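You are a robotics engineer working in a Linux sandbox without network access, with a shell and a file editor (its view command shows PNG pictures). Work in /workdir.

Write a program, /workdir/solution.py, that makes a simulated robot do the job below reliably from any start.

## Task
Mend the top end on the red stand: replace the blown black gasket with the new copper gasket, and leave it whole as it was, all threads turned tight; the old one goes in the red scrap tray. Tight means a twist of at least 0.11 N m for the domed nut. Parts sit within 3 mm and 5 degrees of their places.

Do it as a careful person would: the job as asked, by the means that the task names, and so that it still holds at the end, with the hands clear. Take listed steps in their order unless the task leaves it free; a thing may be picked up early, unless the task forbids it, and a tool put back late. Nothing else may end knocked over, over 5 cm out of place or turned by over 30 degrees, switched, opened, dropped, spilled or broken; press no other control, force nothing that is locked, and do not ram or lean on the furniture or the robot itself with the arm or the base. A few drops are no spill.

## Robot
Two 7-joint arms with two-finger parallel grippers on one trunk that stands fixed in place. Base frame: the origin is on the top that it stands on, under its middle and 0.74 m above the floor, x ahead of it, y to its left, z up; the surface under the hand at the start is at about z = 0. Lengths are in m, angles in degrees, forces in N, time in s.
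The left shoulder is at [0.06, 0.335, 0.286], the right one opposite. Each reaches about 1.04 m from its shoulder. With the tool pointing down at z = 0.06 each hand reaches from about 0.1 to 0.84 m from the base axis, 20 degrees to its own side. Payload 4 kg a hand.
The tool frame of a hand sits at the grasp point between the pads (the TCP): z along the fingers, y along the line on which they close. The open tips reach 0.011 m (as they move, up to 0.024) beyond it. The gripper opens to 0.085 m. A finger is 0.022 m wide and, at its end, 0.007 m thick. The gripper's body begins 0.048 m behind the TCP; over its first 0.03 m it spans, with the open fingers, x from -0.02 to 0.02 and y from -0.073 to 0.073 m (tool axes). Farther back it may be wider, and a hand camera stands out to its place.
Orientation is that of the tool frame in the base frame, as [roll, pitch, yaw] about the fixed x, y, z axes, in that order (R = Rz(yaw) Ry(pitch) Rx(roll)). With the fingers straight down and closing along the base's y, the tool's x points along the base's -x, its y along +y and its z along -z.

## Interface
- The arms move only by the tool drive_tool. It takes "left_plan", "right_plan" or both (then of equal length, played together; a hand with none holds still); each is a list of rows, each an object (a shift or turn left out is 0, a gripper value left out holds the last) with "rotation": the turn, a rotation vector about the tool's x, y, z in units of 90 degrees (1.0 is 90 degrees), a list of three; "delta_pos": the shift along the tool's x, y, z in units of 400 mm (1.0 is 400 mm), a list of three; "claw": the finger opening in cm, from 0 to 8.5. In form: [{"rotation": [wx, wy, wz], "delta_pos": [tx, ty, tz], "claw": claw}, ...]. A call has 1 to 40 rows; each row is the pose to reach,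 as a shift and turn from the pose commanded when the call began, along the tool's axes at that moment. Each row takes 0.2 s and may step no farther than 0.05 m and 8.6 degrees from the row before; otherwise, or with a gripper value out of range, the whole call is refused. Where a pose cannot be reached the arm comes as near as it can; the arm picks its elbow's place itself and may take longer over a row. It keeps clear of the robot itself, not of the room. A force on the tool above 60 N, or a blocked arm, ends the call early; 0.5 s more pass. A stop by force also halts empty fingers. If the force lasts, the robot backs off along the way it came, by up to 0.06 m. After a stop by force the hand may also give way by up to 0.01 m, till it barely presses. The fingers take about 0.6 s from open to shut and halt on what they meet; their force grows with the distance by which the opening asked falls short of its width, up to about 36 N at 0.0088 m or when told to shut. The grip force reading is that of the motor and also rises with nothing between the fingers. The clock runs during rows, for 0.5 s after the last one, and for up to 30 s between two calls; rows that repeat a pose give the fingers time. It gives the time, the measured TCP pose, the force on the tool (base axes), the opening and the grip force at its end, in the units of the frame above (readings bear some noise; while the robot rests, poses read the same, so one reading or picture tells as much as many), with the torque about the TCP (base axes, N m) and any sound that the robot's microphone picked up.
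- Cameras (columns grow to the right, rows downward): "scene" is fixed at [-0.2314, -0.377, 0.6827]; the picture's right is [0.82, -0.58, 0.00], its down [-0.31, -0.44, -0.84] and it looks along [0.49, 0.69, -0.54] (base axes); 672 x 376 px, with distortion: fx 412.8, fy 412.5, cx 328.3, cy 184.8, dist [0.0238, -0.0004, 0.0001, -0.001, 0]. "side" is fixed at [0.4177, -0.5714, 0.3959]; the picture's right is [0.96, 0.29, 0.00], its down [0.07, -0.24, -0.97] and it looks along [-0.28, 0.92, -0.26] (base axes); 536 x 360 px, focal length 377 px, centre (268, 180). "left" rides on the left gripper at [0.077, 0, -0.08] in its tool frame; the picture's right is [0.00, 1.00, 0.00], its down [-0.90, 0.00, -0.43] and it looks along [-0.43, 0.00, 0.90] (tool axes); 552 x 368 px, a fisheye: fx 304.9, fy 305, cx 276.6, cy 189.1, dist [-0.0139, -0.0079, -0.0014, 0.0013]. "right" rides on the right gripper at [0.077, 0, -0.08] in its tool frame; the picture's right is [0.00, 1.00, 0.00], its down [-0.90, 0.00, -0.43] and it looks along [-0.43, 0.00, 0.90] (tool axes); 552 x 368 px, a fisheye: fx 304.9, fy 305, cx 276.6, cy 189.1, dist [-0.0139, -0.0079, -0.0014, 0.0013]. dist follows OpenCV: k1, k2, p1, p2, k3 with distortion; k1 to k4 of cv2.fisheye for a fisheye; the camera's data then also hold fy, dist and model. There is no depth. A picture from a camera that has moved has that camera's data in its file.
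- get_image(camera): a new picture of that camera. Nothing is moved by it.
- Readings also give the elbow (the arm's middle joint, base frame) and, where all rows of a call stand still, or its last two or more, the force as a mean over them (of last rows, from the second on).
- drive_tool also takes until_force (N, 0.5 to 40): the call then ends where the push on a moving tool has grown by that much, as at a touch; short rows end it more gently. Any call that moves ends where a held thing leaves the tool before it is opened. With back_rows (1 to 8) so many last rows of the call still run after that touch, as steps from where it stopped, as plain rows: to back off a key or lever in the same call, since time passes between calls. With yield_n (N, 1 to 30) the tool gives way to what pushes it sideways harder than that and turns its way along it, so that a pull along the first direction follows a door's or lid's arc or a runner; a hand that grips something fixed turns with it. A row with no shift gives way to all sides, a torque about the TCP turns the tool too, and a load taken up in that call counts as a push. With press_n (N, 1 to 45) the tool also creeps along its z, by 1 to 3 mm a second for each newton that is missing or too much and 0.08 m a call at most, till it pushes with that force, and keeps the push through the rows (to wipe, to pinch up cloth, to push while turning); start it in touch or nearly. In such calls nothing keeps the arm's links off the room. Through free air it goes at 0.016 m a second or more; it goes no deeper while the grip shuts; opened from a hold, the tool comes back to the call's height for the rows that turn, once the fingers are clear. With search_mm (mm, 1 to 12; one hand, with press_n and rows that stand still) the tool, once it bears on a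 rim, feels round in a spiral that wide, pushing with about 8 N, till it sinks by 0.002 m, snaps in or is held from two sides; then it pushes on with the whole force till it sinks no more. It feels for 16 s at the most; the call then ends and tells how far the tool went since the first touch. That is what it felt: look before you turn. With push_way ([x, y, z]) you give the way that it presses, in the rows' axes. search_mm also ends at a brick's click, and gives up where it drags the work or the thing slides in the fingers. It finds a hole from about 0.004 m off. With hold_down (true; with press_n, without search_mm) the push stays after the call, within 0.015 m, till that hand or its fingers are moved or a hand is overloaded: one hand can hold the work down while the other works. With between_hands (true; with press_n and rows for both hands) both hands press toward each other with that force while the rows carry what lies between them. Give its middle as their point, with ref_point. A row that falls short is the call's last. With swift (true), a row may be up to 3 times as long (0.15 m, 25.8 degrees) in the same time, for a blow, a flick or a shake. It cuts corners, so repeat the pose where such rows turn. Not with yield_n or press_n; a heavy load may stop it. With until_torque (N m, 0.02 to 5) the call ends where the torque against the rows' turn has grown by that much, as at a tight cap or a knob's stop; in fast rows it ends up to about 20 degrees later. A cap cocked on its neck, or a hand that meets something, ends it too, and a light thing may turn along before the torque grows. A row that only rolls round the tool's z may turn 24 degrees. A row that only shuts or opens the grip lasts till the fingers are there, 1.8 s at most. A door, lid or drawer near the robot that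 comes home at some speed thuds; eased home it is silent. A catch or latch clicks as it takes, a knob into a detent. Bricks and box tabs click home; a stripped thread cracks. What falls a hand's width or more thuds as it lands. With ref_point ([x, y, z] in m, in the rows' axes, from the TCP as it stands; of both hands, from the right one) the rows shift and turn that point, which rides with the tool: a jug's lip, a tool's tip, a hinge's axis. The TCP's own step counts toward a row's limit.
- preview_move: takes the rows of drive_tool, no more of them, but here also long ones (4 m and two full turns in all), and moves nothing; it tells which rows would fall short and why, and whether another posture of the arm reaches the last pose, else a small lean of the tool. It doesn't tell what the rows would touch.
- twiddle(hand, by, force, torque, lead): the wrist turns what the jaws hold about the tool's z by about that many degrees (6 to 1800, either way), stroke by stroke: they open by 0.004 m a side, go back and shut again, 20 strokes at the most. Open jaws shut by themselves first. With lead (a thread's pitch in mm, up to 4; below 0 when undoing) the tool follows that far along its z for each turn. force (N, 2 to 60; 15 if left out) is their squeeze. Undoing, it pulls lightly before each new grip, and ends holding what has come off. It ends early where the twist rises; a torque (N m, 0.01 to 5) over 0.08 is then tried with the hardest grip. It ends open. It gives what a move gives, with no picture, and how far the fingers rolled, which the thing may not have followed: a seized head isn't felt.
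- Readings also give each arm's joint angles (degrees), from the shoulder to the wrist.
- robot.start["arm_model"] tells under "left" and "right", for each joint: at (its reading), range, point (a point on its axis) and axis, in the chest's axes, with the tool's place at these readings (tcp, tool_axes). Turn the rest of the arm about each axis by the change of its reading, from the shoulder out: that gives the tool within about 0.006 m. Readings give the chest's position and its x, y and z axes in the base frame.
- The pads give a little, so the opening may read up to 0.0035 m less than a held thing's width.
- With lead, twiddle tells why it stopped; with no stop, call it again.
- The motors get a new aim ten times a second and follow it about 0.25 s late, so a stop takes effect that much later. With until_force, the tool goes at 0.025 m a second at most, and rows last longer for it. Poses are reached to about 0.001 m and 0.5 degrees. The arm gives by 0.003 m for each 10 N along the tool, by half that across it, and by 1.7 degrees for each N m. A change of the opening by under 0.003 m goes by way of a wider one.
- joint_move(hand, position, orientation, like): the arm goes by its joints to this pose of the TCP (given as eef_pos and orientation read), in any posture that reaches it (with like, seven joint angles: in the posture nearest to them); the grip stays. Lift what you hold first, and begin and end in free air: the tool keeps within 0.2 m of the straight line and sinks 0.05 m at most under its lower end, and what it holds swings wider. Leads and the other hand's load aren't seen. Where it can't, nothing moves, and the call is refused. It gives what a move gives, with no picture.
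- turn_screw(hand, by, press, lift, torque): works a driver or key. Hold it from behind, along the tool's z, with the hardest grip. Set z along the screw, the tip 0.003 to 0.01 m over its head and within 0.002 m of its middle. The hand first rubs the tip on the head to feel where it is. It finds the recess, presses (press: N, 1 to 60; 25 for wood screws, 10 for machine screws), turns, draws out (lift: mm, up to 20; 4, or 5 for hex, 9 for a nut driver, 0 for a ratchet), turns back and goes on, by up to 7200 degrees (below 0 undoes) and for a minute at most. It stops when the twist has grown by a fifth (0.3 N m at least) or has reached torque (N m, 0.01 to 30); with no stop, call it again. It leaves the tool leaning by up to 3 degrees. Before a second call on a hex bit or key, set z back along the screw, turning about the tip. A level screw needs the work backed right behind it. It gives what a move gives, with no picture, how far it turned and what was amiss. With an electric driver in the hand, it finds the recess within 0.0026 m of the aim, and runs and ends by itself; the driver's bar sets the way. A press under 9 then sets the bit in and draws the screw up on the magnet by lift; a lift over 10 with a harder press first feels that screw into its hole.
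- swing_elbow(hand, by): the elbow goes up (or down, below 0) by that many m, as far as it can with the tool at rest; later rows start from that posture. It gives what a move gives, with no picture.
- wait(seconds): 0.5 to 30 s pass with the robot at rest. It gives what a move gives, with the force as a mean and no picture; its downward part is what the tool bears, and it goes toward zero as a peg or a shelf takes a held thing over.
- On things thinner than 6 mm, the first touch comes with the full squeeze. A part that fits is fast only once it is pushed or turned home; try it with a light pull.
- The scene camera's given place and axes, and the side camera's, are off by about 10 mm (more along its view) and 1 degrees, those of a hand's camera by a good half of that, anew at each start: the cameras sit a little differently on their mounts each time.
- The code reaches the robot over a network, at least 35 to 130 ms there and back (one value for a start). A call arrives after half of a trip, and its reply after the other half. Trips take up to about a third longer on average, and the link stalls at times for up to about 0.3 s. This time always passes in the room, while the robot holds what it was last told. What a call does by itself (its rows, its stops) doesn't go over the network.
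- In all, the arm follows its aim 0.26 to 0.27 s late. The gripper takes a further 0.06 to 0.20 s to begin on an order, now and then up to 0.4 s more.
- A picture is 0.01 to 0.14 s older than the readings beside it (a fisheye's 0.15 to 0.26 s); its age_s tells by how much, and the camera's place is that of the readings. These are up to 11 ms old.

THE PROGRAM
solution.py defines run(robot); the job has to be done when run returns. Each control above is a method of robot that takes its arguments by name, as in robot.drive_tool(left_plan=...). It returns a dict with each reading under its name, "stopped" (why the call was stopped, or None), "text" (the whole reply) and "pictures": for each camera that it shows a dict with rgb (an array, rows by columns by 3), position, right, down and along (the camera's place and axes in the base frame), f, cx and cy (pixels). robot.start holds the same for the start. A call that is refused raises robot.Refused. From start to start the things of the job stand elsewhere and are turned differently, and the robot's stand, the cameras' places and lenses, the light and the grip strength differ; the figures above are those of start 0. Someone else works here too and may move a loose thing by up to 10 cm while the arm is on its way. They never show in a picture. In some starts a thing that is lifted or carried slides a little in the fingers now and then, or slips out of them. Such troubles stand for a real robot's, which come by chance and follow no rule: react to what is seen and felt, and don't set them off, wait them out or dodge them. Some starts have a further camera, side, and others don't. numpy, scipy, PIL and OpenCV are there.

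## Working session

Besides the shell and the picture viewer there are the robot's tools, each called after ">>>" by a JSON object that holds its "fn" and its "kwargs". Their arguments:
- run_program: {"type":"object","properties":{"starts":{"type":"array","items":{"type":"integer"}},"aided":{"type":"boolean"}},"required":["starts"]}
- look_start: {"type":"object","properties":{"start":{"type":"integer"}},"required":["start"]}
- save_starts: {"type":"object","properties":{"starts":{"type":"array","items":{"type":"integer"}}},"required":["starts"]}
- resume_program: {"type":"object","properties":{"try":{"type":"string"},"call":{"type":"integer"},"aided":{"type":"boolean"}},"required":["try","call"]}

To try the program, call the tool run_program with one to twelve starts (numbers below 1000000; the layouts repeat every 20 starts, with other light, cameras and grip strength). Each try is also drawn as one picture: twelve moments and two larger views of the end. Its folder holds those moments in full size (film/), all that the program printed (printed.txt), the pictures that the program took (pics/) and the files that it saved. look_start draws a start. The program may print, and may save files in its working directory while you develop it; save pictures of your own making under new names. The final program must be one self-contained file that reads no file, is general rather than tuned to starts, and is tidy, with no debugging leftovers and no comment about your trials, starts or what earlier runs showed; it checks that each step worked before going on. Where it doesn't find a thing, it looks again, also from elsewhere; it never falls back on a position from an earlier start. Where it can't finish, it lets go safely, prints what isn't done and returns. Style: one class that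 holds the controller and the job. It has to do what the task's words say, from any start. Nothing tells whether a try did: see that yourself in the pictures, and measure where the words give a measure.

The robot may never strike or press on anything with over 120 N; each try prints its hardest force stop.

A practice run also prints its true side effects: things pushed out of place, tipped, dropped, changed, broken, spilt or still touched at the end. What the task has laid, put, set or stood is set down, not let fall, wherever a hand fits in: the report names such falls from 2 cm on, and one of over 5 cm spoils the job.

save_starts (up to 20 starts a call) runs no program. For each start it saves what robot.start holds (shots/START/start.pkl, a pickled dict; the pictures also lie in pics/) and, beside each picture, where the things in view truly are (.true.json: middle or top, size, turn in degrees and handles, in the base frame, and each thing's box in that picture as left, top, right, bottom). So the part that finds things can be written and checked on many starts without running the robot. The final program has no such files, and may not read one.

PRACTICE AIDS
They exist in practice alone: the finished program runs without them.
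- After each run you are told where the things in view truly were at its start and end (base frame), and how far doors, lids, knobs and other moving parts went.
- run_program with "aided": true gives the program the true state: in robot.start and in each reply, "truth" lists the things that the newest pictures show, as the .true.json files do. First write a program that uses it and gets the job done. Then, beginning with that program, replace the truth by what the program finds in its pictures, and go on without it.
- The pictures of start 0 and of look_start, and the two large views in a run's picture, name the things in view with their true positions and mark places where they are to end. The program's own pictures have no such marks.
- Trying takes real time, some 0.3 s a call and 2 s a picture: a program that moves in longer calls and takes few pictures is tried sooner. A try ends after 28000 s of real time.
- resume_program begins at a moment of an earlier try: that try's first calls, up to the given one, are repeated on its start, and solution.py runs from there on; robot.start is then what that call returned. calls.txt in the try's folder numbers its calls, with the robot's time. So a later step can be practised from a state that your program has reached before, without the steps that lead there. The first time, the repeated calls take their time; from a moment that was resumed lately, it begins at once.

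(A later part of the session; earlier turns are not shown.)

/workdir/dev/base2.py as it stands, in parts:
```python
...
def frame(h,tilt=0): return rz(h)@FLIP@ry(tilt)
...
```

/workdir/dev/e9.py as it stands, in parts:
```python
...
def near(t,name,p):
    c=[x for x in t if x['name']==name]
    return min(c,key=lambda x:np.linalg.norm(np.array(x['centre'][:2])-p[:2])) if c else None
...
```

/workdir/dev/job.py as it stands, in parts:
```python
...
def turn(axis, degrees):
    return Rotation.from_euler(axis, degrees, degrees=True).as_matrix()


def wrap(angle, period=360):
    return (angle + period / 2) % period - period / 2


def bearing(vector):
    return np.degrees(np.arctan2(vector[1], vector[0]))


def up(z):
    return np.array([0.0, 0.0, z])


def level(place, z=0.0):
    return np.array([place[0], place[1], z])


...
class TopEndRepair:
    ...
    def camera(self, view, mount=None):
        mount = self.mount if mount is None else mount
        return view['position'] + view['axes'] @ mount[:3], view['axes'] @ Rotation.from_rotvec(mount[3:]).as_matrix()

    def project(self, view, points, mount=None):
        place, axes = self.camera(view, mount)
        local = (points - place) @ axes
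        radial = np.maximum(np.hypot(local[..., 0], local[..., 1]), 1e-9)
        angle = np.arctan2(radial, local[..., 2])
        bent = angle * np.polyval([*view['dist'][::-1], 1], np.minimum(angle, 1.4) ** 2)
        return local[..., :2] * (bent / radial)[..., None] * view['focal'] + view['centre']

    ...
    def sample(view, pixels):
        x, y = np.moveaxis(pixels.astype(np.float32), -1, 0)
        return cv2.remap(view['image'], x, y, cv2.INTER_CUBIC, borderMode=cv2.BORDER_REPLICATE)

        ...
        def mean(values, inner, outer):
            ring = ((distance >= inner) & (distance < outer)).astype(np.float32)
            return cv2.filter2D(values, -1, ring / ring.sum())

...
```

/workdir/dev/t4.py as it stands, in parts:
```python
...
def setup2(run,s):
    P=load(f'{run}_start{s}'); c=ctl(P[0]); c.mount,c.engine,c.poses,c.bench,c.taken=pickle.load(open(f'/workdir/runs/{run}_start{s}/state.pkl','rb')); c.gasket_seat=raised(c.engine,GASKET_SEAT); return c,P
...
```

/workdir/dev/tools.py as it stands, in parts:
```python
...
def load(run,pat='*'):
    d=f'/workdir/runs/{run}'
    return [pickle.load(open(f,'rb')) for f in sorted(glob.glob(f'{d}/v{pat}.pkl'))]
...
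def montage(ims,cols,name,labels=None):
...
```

View /workdir/pics/a.png

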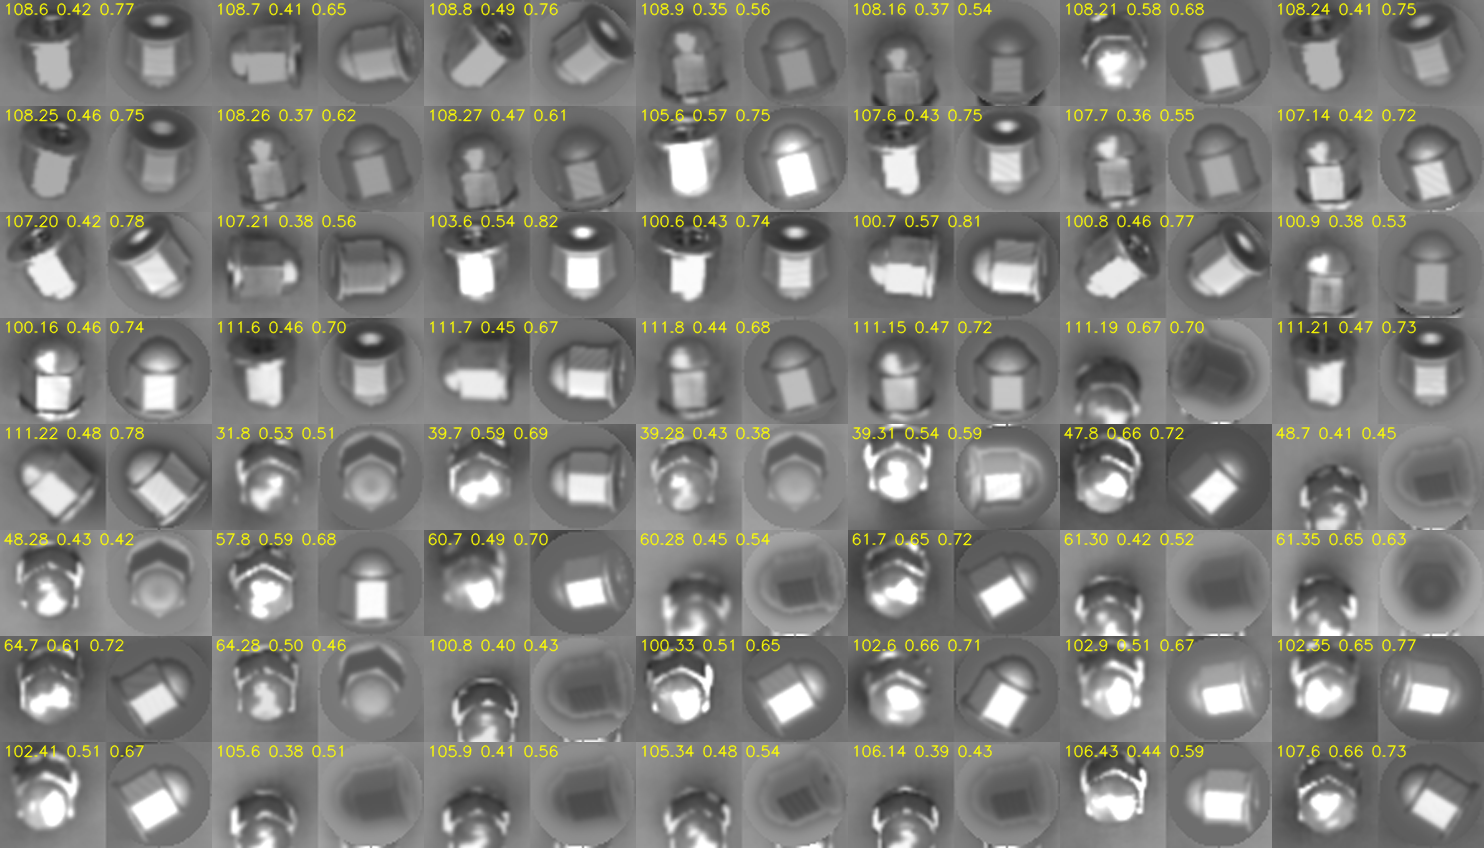

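```bash
cd /workdir/dev; cat > t15.py <<'E'
from t4 import *
PAR=dict(H=12.3,DR=6.2,DZ=11.8,FH=1.5,hole=3.6,blur=1.0,off=0.1,n=28,FR=8.5,eps=0.06,ke=0.15,wm=0.5,ws=0.0,mw=1.0,fb=1.0,AF=7,pw=8)
def nut_relief(frame, size):
    q=PAR
    steps = np.arange(-size, size + 1) * 0.5
    u, v, w = np.meshgrid(steps, steps, np.arange(-13, 13, 0.2), sparse=True)
    x, y, z = (np.float32(a * u + b * v) + np.float32(c * w) for a, b, c in frame)
    r, z = np.hypot(x, y), z + 9
    hexagon = np.maximum(np.abs(x), np.abs(x) / 2 + np.abs(y) * 0.866) < q['AF']
    solid = (z > 0) & ((z < q['FH']) & (r < q['FR']) | (z < q['H']) & hexagon | (np.hypot(r, z - q['DZ']) < q['DR'])) & ((r > q['hole']) | (z > 10))
    return solid.any(2), np.where(solid.any(2), solid.argmax(2) * 0.2, 16)
POSTURES=[turn('z',a) for a in (0,15,30,45)]+[turn('z',a)@turn('y',98) for a in range(0,360,15)]
def creases(image,eps):
    q=PAR; d=((np.gradient(image,axis=1)+1j*np.gradient(image,axis=0))**2).mean(2); d=d/(np.abs(d)+eps**2)
    return cv2.GaussianBlur(np.dstack([d.real,d.imag,q['wm']*np.abs(d)]).astype(np.float32),(0,0),q['fb'])
def see_nut(self, view, near, radius=0.012, all=False):
    q=PAR; n=int(q['n'])
    middle=near+up(0.008); along=middle-self.camera(view)[0]; along/=np.linalg.norm(along)
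    side=np.cross(along,self.camera(view)[1][:,1]); side/=-np.linalg.norm(side); frame=np.array([side,np.cross(along,side),along]).T
    m=n+int(radius/0.0005); grid=np.arange(-m,m+1)*0.0005
    image=np.log(self.sample(view,self.project(view,middle+grid[None,:,None]*frame[:,0]+grid[:,None,None]*frame[:,1])).clip(0)+q['off'])
    F=creases(image,q['eps']); out=[]; grey=image.mean(2)
    for axes in POSTURES:
        mask,depth=nut_relief(axes.T@frame,n)
        gy,gx=np.gradient(cv2.GaussianBlur(depth,(0,0),0.6),0.5); normal=np.dstack([gx,gy,-np.ones_like(gx)]); normal/=np.linalg.norm(normal,axis=2,keepdims=True)
        rise=(normal@frame[2]).clip(0)*mask
        T=creases(cv2.GaussianBlur(np.dstack([rise,q['mw']*mask]),(0,0),q['blur']),q['ke'])
        score=cv2.matchTemplate(F,T,cv2.TM_CCOEFF_NORMED)
        if q['ws']: score=score*(1-q['ws'])+q['ws']*cv2.matchTemplate(grey,np.float32(cv2.GaussianBlur(rise**2-0.4*mask,(0,0),1)),cv2.TM_CCOEFF_NORMED)
        r,cl=np.unravel_index(score.argmax(),score.shape)
        p=middle+frame[:,:2]@(np.array([cl,r])-(m-n))*0.0005; p=p+along*((near[2]+(0.009 if axes[2,2]>0.5 else 0.0072))-p[2])/along[2]
        out.append((score.max(),level(p),axes,np.hstack([F[r:r+2*n+1,cl:cl+2*n+1],T])))
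    return out if all else max(out,key=lambda o:o[0])
if __name__=='__main__':
  D=pickle.load(open('/tmp/NV.pkl','rb')); c,P=setup2('019',108); D=[d for k,d in enumerate(D) if d[4] is not None or k%4==0]; P0=dict(PAR)
  for arg in sys.argv[1:] or ['pw=8']:
    PAR.update(P0)
    for a in arg.split(','): k,x=a.split('='); PAR[k]=float(x)
    E=[];L=[];ims=[];lab=[];t=time.time()
    for r,s,i,n,a,m,v,h in D:
        c.mount=m; o=see_nut(c,v,n,0.008,all=True); lie=max(o[4:],key=lambda o:o[0]); st=max(o[:4],key=lambda o:o[0]); b=max(o,key=lambda o:o[0])
        if a is None: E.append([st[0],lie[0],st[0]-lie[0],*((st[1]-n)@turn('z',h))[:2]*1e3])
        else: L.append([lie[0],st[0],lie[0]-st[0],*((lie[1]-n)@turn('z',a))[:2]*1e3,wrap(bearing(lie[2][:,2])-a)])
        ims.append(cv2.resize((b[3]*[160,160,500]+[100,100,0]).clip(0,255).astype(np.uint8),None,fx=1.8,fy=1.8,interpolation=cv2.INTER_CUBIC)); lab.append(f'{s}.{i} {st[0]:.2f} {lie[0]:.2f}')
    print(arg,end=' '); np.set_printoptions(suppress=True)
    for name,X in(('up',E),('lying',L)):
        X=np.array(X); print('|',name,X[:,0].mean().round(3),'min',X[:,0].min().round(2),'margin',X[:,2].mean().round(3),X[:,2].min().round(2),'pos',X[:,3:5].mean(0).round(1),X[:,3:5].std(0).round(1),'wrong',(X[:,2]<0).sum(),(abs(X[:,-1])>35).sum(),end=' ')
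    print()
    montage(ims[:56],7,'a',lab)
E
python t15.py ws=0 ws=0.3 wm=0 wm=1.5 ke=0.07 eps=0.1 eps=0.03 | cut -c1-200 & python t15.py H=11.5 H=13 DR=6.7,DZ=11.3 DR=5.7,DZ=12.3 FH=2.2 FR=8 mw=0.5 | cut -c1-200; wait
```

```text
H=11.5 | up 0.567 min 0.46 margin 0.142 0.07 pos [-0.2 -0. ] [0.8 0.8] wrong 0 0 | lying 0.573 min 0.49 margin 0.156 0.06 pos [ 0.9 -0.2] [1.  0.6] wrong 0 0 
H=13 | up 0.542 min 0.44 margin 0.112 0.03 pos [ 0.3 -0.1] [0.8 0.8] wrong 0 0 | lying 0.559 min 0.47 margin 0.142 0.06 pos [ 0.5 -0.2] [0.9 0.6] wrong 0 0 
DR=6.7,DZ=11.3 | up 0.538 min 0.44 margin 0.113 0.04 pos [ 0.1 -0.1] [0.8 0.8] wrong 0 0 | lying 0.565 min 0.47 margin 0.145 0.04 pos [ 0.7 -0.2] [1.  0.6] wrong 0 0 
DR=5.7,DZ=12.3 | up 0.569 min 0.46 margin 0.136 0.04 pos [ 0.1 -0.1] [0.8 0.8] wrong 0 0 | lying 0.571 min 0.49 margin 0.15 0.08 pos [ 0.7 -0.1] [0.9 0.6] wrong 0 0 
FH=2.2 | up 0.555 min 0.45 margin 0.129 0.04 pos [ 0.2 -0. ] [0.8 0.8] wrong 0 0 | lying 0.572 min 0.49 margin 0.153 0.06 pos [ 0.6 -0.1] [1.  0.6] wrong 0 0 
FR=8 | up 0.554 min 0.44 margin 0.108 0.04 pos [ 0.3 -0. ] [0.8 0.8] wrong 0 0 | lying 0.564 min 0.46 margin 0.156 0.03 pos [ 0.6 -0.1] [1.  0.6] wrong 0 0 
mw=0.5 | up 0.564 min 0.45 margin 0.118 0.04 pos [ 0.1 -0. ] [0.8 0.8] wrong 0 0 | lying 0.614 min 0.5 margin 0.198 0.13 pos [ 0.7 -0.1] [1.  0.6] wrong 0 0 
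ws=0 | up 0.554 min 0.45 margin 0.126 0.04 pos [ 0.1 -0.1] [0.8 0.8] wrong 0 0 | lying 0.57 min 0.48 margin 0.151 0.06 pos [ 0.7 -0.1] [0.9 0.6] wrong 0 0 
ws=0.3 | up 0.537 min 0.45 margin 0.077 0.02 pos [ 0.4 -0.1] [0.8 0.8] wrong 0 0 | lying 0.616 min 0.5 margin 0.223 0.12 pos [ 0.6 -0.1] [1.1 0.6] wrong 0 0 
wm=0 | up 0.531 min 0.4 margin 0.121 0.03 pos [ 0.1 -0.1] [0.8 0.8] wrong 0 0 | lying 0.56 min 0.48 margin 0.165 0.07 pos [ 0.7 -0.1] [0.9 0.6] wrong 0 0 
wm=1.5 | up 0.62 min 0.54 margin 0.127 0.03 pos [ 0.1 -0. ] [0.8 0.7] wrong 0 0 | lying 0.602 min 0.48 margin 0.105 0.02 pos [ 0.7 -0.1] [1.  0.7] wrong 0 0 
ke=0.07 | up 0.595 min 0.48 margin 0.138 0.03 pos [ 0.1 -0. ] [0.8 0.8] wrong 0 0 | lying 0.63 min 0.54 margin 0.19 0.13 pos [ 0.7 -0.1] [0.9 0.6] wrong 0 0 
eps=0.1 | up 0.544 min 0.43 margin 0.131 0.02 pos [ 0.1 -0. ] [0.8 0.8] wrong 0 0 | lying 0.544 min 0.46 margin 0.156 0.07 pos [ 0.7 -0.1] [1.1 0.6] wrong 0 0 
eps=0.03 | up 0.54 min 0.44 margin 0.1 0.03 pos [ 0.2 -0.1] [0.8 0.8] wrong 0 0 | lying 0.56 min 0.47 margin 0.124 0.03 pos [ 0.7 -0.1] [0.9 0.6] wrong 0 0 
```

```bash
cd /workdir/dev; B=H=11.5,DR=5.8,DZ=12.2,ke=0.07; python t15.py $B $B,wm=0 $B,mw=0.5 $B,mw=0.0 $B,H=10.8 | cut -c1-220 & python t15.py $B,ke=0.04 $B,fb=0.7 $B,fb=1.4 $B,DR=6.3,DZ=11.3 $B,FH=2,FR=8.7 | cut -c1-220; wait
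```

```text
H=11.5,DR=5.8,DZ=12.2,ke=0.07 | up 0.615 min 0.51 margin 0.163 0.05 pos [-0.2 -0. ] [0.8 0.8] wrong 0 0 | lying 0.627 min 0.53 margin 0.191 0.13 pos [ 0.9 -0.1] [1.  0.6] wrong 0 0 
H=11.5,DR=5.8,DZ=12.2,ke=0.07,wm=0 | up 0.579 min 0.45 margin 0.159 0.05 pos [-0.2 -0.1] [0.9 0.8] wrong 0 0 | lying 0.607 min 0.51 margin 0.208 0.14 pos [ 0.9 -0.1] [1.  0.6] wrong 0 0 
H=11.5,DR=5.8,DZ=12.2,ke=0.07,mw=0.5 | up 0.62 min 0.51 margin 0.163 0.06 pos [-0.2 -0.1] [0.9 0.8] wrong 0 0 | lying 0.643 min 0.54 margin 0.213 0.15 pos [ 0.9 -0.1] [1.1 0.6] wrong 0 0 
H=11.5,DR=5.8,DZ=12.2,ke=0.07,mw=0.0 | up 0.612 min 0.5 margin 0.166 0.08 pos [-0.2 -0.1] [0.9 0.9] wrong 0 0 | lying 0.622 min 0.51 margin 0.204 0.15 pos [ 0.8 -0.1] [1.2 0.6] wrong 0 0 
H=11.5,DR=5.8,DZ=12.2,ke=0.07,H=10.8 | up 0.624 min 0.52 margin 0.177 0.08 pos [-0.4 -0. ] [0.8 0.8] wrong 0 0 | lying 0.618 min 0.51 margin 0.185 0.13 pos [ 1.  -0.1] [1.1 0.6] wrong 0 0 
H=11.5,DR=5.8,DZ=12.2,ke=0.07,ke=0.04 | up 0.627 min 0.52 margin 0.16 0.05 pos [-0.2 -0.1] [0.9 0.8] wrong 0 0 | lying 0.647 min 0.55 margin 0.204 0.15 pos [ 0.9 -0.1] [1.  0.6] wrong 0 0 
H=11.5,DR=5.8,DZ=12.2,ke=0.07,fb=0.7 | up 0.565 min 0.45 margin 0.159 0.05 pos [-0.1 -0.1] [0.8 0.8] wrong 0 0 | lying 0.587 min 0.5 margin 0.191 0.13 pos [ 0.8 -0.1] [1.  0.6] wrong 0 0 
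H=11.5,DR=5.8,DZ=12.2,ke=0.07,fb=1.4 | up 0.673 min 0.58 margin 0.159 0.05 pos [-0.2 -0. ] [0.8 0.8] wrong 0 0 | lying 0.671 min 0.57 margin 0.186 0.13 pos [ 1.  -0.1] [1.  0.6] wrong 0 0 
H=11.5,DR=5.8,DZ=12.2,ke=0.07,DR=6.3,DZ=11.3 | up 0.602 min 0.49 margin 0.14 0.04 pos [-0.2 -0. ] [0.8 0.8] wrong 0 0 | lying 0.631 min 0.53 margin 0.195 0.13 pos [ 1.  -0.1] [1.  0.6] wrong 0 0 
H=11.5,DR=5.8,DZ=12.2,ke=0.07,FH=2,FR=8.7 | up 0.611 min 0.51 margin 0.168 0.05 pos [-0.2 -0.1] [0.9 0.8] wrong 0 0 | lying 0.625 min 0.53 margin 0.186 0.13 pos [ 0.8 -0.1] [1.  0.6] wrong 0 0 
```

```bash
cd /workdir/dev; for s in 103 105; do echo == $s; sed -n '/^SPOT/,/Traceback/p' ../runs/019_start$s/log.txt | grep -E "^#|preview" | awk '/^#/{print $1,$3,$5,$6,$NF; next} {print substr($0,1,130)}' | head -24 | tail -18; done; echo == 117; grep -E "^#|preview" ../runs/018_start117/log.txt | awk '/^#/{print $1,$3,$5,$6,$NF; next} {print substr($0,1,130)}' | awk '/approach|take|lower|fetch|preview|untw/' | tail -62 | awk 'NR%2==0'
```

```text
== 103
      preview 18 row 12 (row 12: joint 4 at its end (1 is at the shoulder); short by 0.042 m and 43.0 degrees; another posture 
#50 travel [468.3,-132.0,239.7] h0.3 J[42.1,23.4,-18.7,143.0,-66.3,-64.5,18.3]
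#51 travel [470.3,-135.2,49.7] h0.3 J[31.1,73.8,-31.1,141.8,-49.5,-108.2,-2.2]
#52 settle<travel [472.1,-134.5,49.6] h0.3 J[32.3,72.8,-29.2,141.5,-49.6,-106.4,-3.3]
#53 feel [473.2,-134.6,20.2] h0.2 J[38.2,75.1,-20.4,139.2,-48.3,-101.8,-10.3]
#54 grip<release [472.9,-134.8,20.3] h0.2 J[38.2,75.2,-20.4,139.3,-48.4,-101.9,-10.4]
#55 n5 h0.1 F[-0.3,-0.7,0.6] J[37.0,61.7,-24.8,144.1,-53.1,-96.2,-4.7]
#57 travel [472.3,-134.2,79.6] h-0.1 J[-14.6,65.2,-77.7,100.9,-113.1,-74.2,99.6]
#58 settle<travel [471.6,-134.6,80.9] h-0.1 J[-14.7,65.0,-77.8,101.1,-113.2,-74.2,99.5]
#59 settle<travel [471.6,-134.5,80.1] h-0.1 J[-14.2,64.9,-77.5,100.9,-113.2,-74.5,99.3]
      preview 18 row 12, 13, 14, 15, 16, 17, 18 (row 12: joint 6, 7 at its end (1 is at the shoulder); short by 0.003 m and 9.0
      preview 30 row 18, 19, 20, 21, 22, 23, 24, 25, 26, 27, 28, 29, 30 (row 18: joint 6, 7 at its end (1 is at the shoulder); 
      preview 18 row 9, 10, 11, 12, 13, 14, 15, 16, 17, 18 (row 9: joint 6, 7 at its end (1 is at the shoulder); short by 0.002
      preview 30 row 15, 16, 17, 18, 19, 20, 21, 22, 23, 24, 25, 26, 27, 28, 29, 30 (row 15: joint 6, 7 at its end (1 is at the
      preview 18 row 9, 10, 11, 12, 13, 14, 15, 16, 17, 18 (row 9: joint 6, 7 at its end (1 is at the shoulder); short by 0.01 
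      preview 30 row 15, 16, 17, 18, 19, 20, 21, 22, 23, 24, 25, 26, 27, 28, 29, 30 (row 15: joint 6, 7 at its end (1 is at the
== 105
#55 settle<travel [464.5,-21.6,80.9] h15.3 J[5.9,56.7,-59.2,90.3,-127.2,-64.3,117.3]
#56 settle<travel [464.5,-22.3,79.6] h14.9 J[6.1,56.9,-59.0,89.9,-127.4,-64.6,117.1]
      preview 18 row 11, 12, 13, 14, 15, 16, 17, 18 (row 11: joint 6, 7 at its end (1 is at the shoulder); short by 0.001 m and
      preview 30 row 17, 18, 19, 20, 21, 22, 23, 24, 25, 26, 27, 28, 29, 30 (row 17: joint 6, 7 at its end (1 is at the shoulde
      preview 18 row 9, 10, 11, 12, 13, 14, 15, 16, 17, 18 (row 9: joint 6, 7 at its end (1 is at the shoulder); short by 0.002
      preview 30 row 15, 16, 17, 18, 19, 20, 21, 22, 23, 24, 25, 26, 27, 28, 29, 30 (row 15: joint 6, 7 at its end (1 is at the
      preview 18 row 9, 10, 11, 12, 13, 14, 15, 16, 17, 18 (row 9: joint 6, 7 at its end (1 is at the shoulder); short by 0.026
      preview 30 row 15, 16, 17, 18, 19, 20, 21, 22, 23, 24, 25, 26, 27, 28, 29, 30 (row 15: joint 6, 7 at its end (1 is at the
#83 travel [86.0,117.4,46.8] h135.4 J[34.1,80.4,-89.6,113.8,-95.3,-71.0,167.1]
#84 settle<travel [86.7,118.2,47.1] h135.9 J[34.1,80.4,-89.6,113.4,-95.6,-71.0,168.0]
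#85 settle<travel [85.8,118.7,46.8] h135.4 J[34.4,80.3,-89.5,113.5,-95.4,-70.9,167.2]
#86 feel [86.0,119.3,26.2] h135.4 J[34.5,82.3,-87.5,113.9,-92.5,-69.9,166.7]
#87 grip<release [87.1,118.8,26.2] h135.4 J[34.4,82.3,-87.5,113.9,-92.6,-69.9,166.8]
#88 n5 h135.4 F[0.5,0.5,-0.3] J[34.1,76.6,-93.4,112.0,-100.7,-73.3,168.6]
#91 n8 h135.1 F[-0.3,0.4,-1.1] J[13.8,102.4,-80.6,122.5,-70.3,-29.1,175.1]
#92 settle [43.3,161.1,46.8] h135.1 J[14.0,101.1,-79.6,122.4,-70.1,-27.6,174.3]
#93 settle [44.1,161.4,47.4] h134.8 J[13.9,99.8,-78.0,122.6,-68.3,-25.3,172.1]
#94 feel [44.3,161.6,28.3] h134.8 J[14.9,97.4,-71.9,121.8,-61.4,-19.3,165.8]
== 117
#92 feel<take_from_stud [208.0,133.7,200.8] h-77.7 J[63.8,30.1,-13.0,87.3,7.2,63.2,-156.0]
#94 unscrew<take_from_stud [208.3,133.5,202.7] h-137.6 J[33.9,59.7,-88.2,85.8,59.6,90.6,103.1]
#96 unscrew<take_from_stud [208.5,133.7,205.6] h-137.8 J[34.0,59.5,-88.3,85.3,59.5,91.0,103.1]
#98 unscrew<take_from_stud [208.5,133.7,207.6] h-137.9 J[33.8,58.2,-87.0,85.5,58.3,89.6,103.7]
#102 unscrew<take_from_stud [208.2,134.1,209.2] h-137.8 J[34.3,59.2,-88.4,84.9,59.4,91.5,103.2]
#122 feel<take_from_stud [160.0,76.1,199.7] h-73.8 J[62.3,22.8,-18.8,100.5,8.5,58.1,-158.1]
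#124 unscrew<take_from_stud [160.9,75.9,202.4] h-133.9 J[30.7,56.4,-92.5,99.5,56.7,86.7,96.1]
#126 unscrew<take_from_stud [160.7,75.9,204.8] h-134.1 J[31.2,60.0,-96.9,99.2,59.5,91.3,93.3]
#128 unscrew<take_from_stud [160.8,76.1,207.5] h-133.8 J[31.0,58.3,-95.6,99.2,58.5,89.9,94.5]
#132 unscrew<take_from_stud [160.7,75.2,208.7] h-134.0 J[30.1,52.9,-89.6,99.0,53.5,84.0,98.9]
#150 take<take_off_head [183.6,106.6,241.7] h89.9 J[41.2,32.6,-52.9,88.4,26.5,72.5,-8.0]
#152 grip<take [185.0,107.2,157.2] h89.8 J[43.3,38.3,-49.0,96.6,32.3,60.5,-12.9]
#156 feel<take [184.0,106.6,259.1] h89.8 J[41.3,31.4,-52.8,86.3,25.3,75.1,-6.8]
#172 travel<approach [183.7,35.0,219.7] h89.6 J[14.0,17.6,-64.4,116.8,18.4,41.9,2.0]
#176 settle<take [183.3,34.1,220.0] h89.6 J[13.8,17.4,-64.5,117.0,18.2,41.8,2.2]
#179 grip<take [183.4,34.6,114.6] h89.6 J[34.4,26.4,-42.0,127.1,36.4,21.7,-14.3]
#181 feel<take [182.5,34.2,218.3] h89.6 J[14.1,17.5,-64.4,117.2,18.5,41.6,1.8]
      preview 30 row 27, 28, 29, 30 (row 27: joint 4 at its end (1 is at the shoulder); short by 0.026 m and 0.0 degrees; no cl
      preview 18 row 18 (row 18: joint 4 at its end (1 is at the shoulder); short by 0.009 m and 0.0 degrees; another posture o
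#207 travel<approach [290.4,-166.8,125.0] h78.0 J[20.3,11.5,-7.3,137.4,-14.5,25.4,63.4]
#212 feel<take [292.3,-167.9,37.7] h78.6 J[-14.0,41.5,-49.2,145.1,-74.6,-18.8,129.5]
#214 feel<take [292.5,-168.3,49.3] h78.5 J[-13.3,37.0,-47.1,144.7,-83.3,-14.4,137.6]
#222 lower_onto_studs<put_on_new_gasket [183.6,32.4,210.7] h91.0 J[6.8,41.1,-93.3,118.4,-127.6,-57.7,148.6]
#224 feel<lower_onto_studs [184.5,32.4,166.0] h90.9 J[10.1,42.7,-85.7,123.2,-120.9,-50.1,144.0]
#227 feel<lower_onto_studs [184.5,32.9,112.7] h90.9 J[16.0,45.4,-75.4,127.6,-109.5,-42.9,135.0]
#239 travel<approach [317.5,104.8,144.3] h90.0 J[23.6,58.4,-74.4,87.0,-123.2,-78.2,167.3]
#243 feel<take [318.3,104.7,59.7] h90.0 J[24.7,64.9,-68.9,91.6,-116.3,-70.1,163.2]
#245 feel<take [318.3,104.2,70.8] h90.0 J[24.5,63.8,-69.6,91.3,-117.3,-71.0,163.6]
#251 lower_onto_studs<put_on_head [185.5,106.3,253.6] h90.0 J[31.8,45.6,-81.1,87.8,-134.7,-84.4,156.0]
#257 travel<approach [184.8,108.1,242.5] h90.0 J[32.8,46.3,-79.9,88.3,-134.0,-83.8,155.5]
      preview 30 row 17, 18, 19, 20, 21, 22, 23, 24, 25, 26, 27, 28, 29, 30 (row 17: joint 6, 7 at its end (1 is at the shoulde
```

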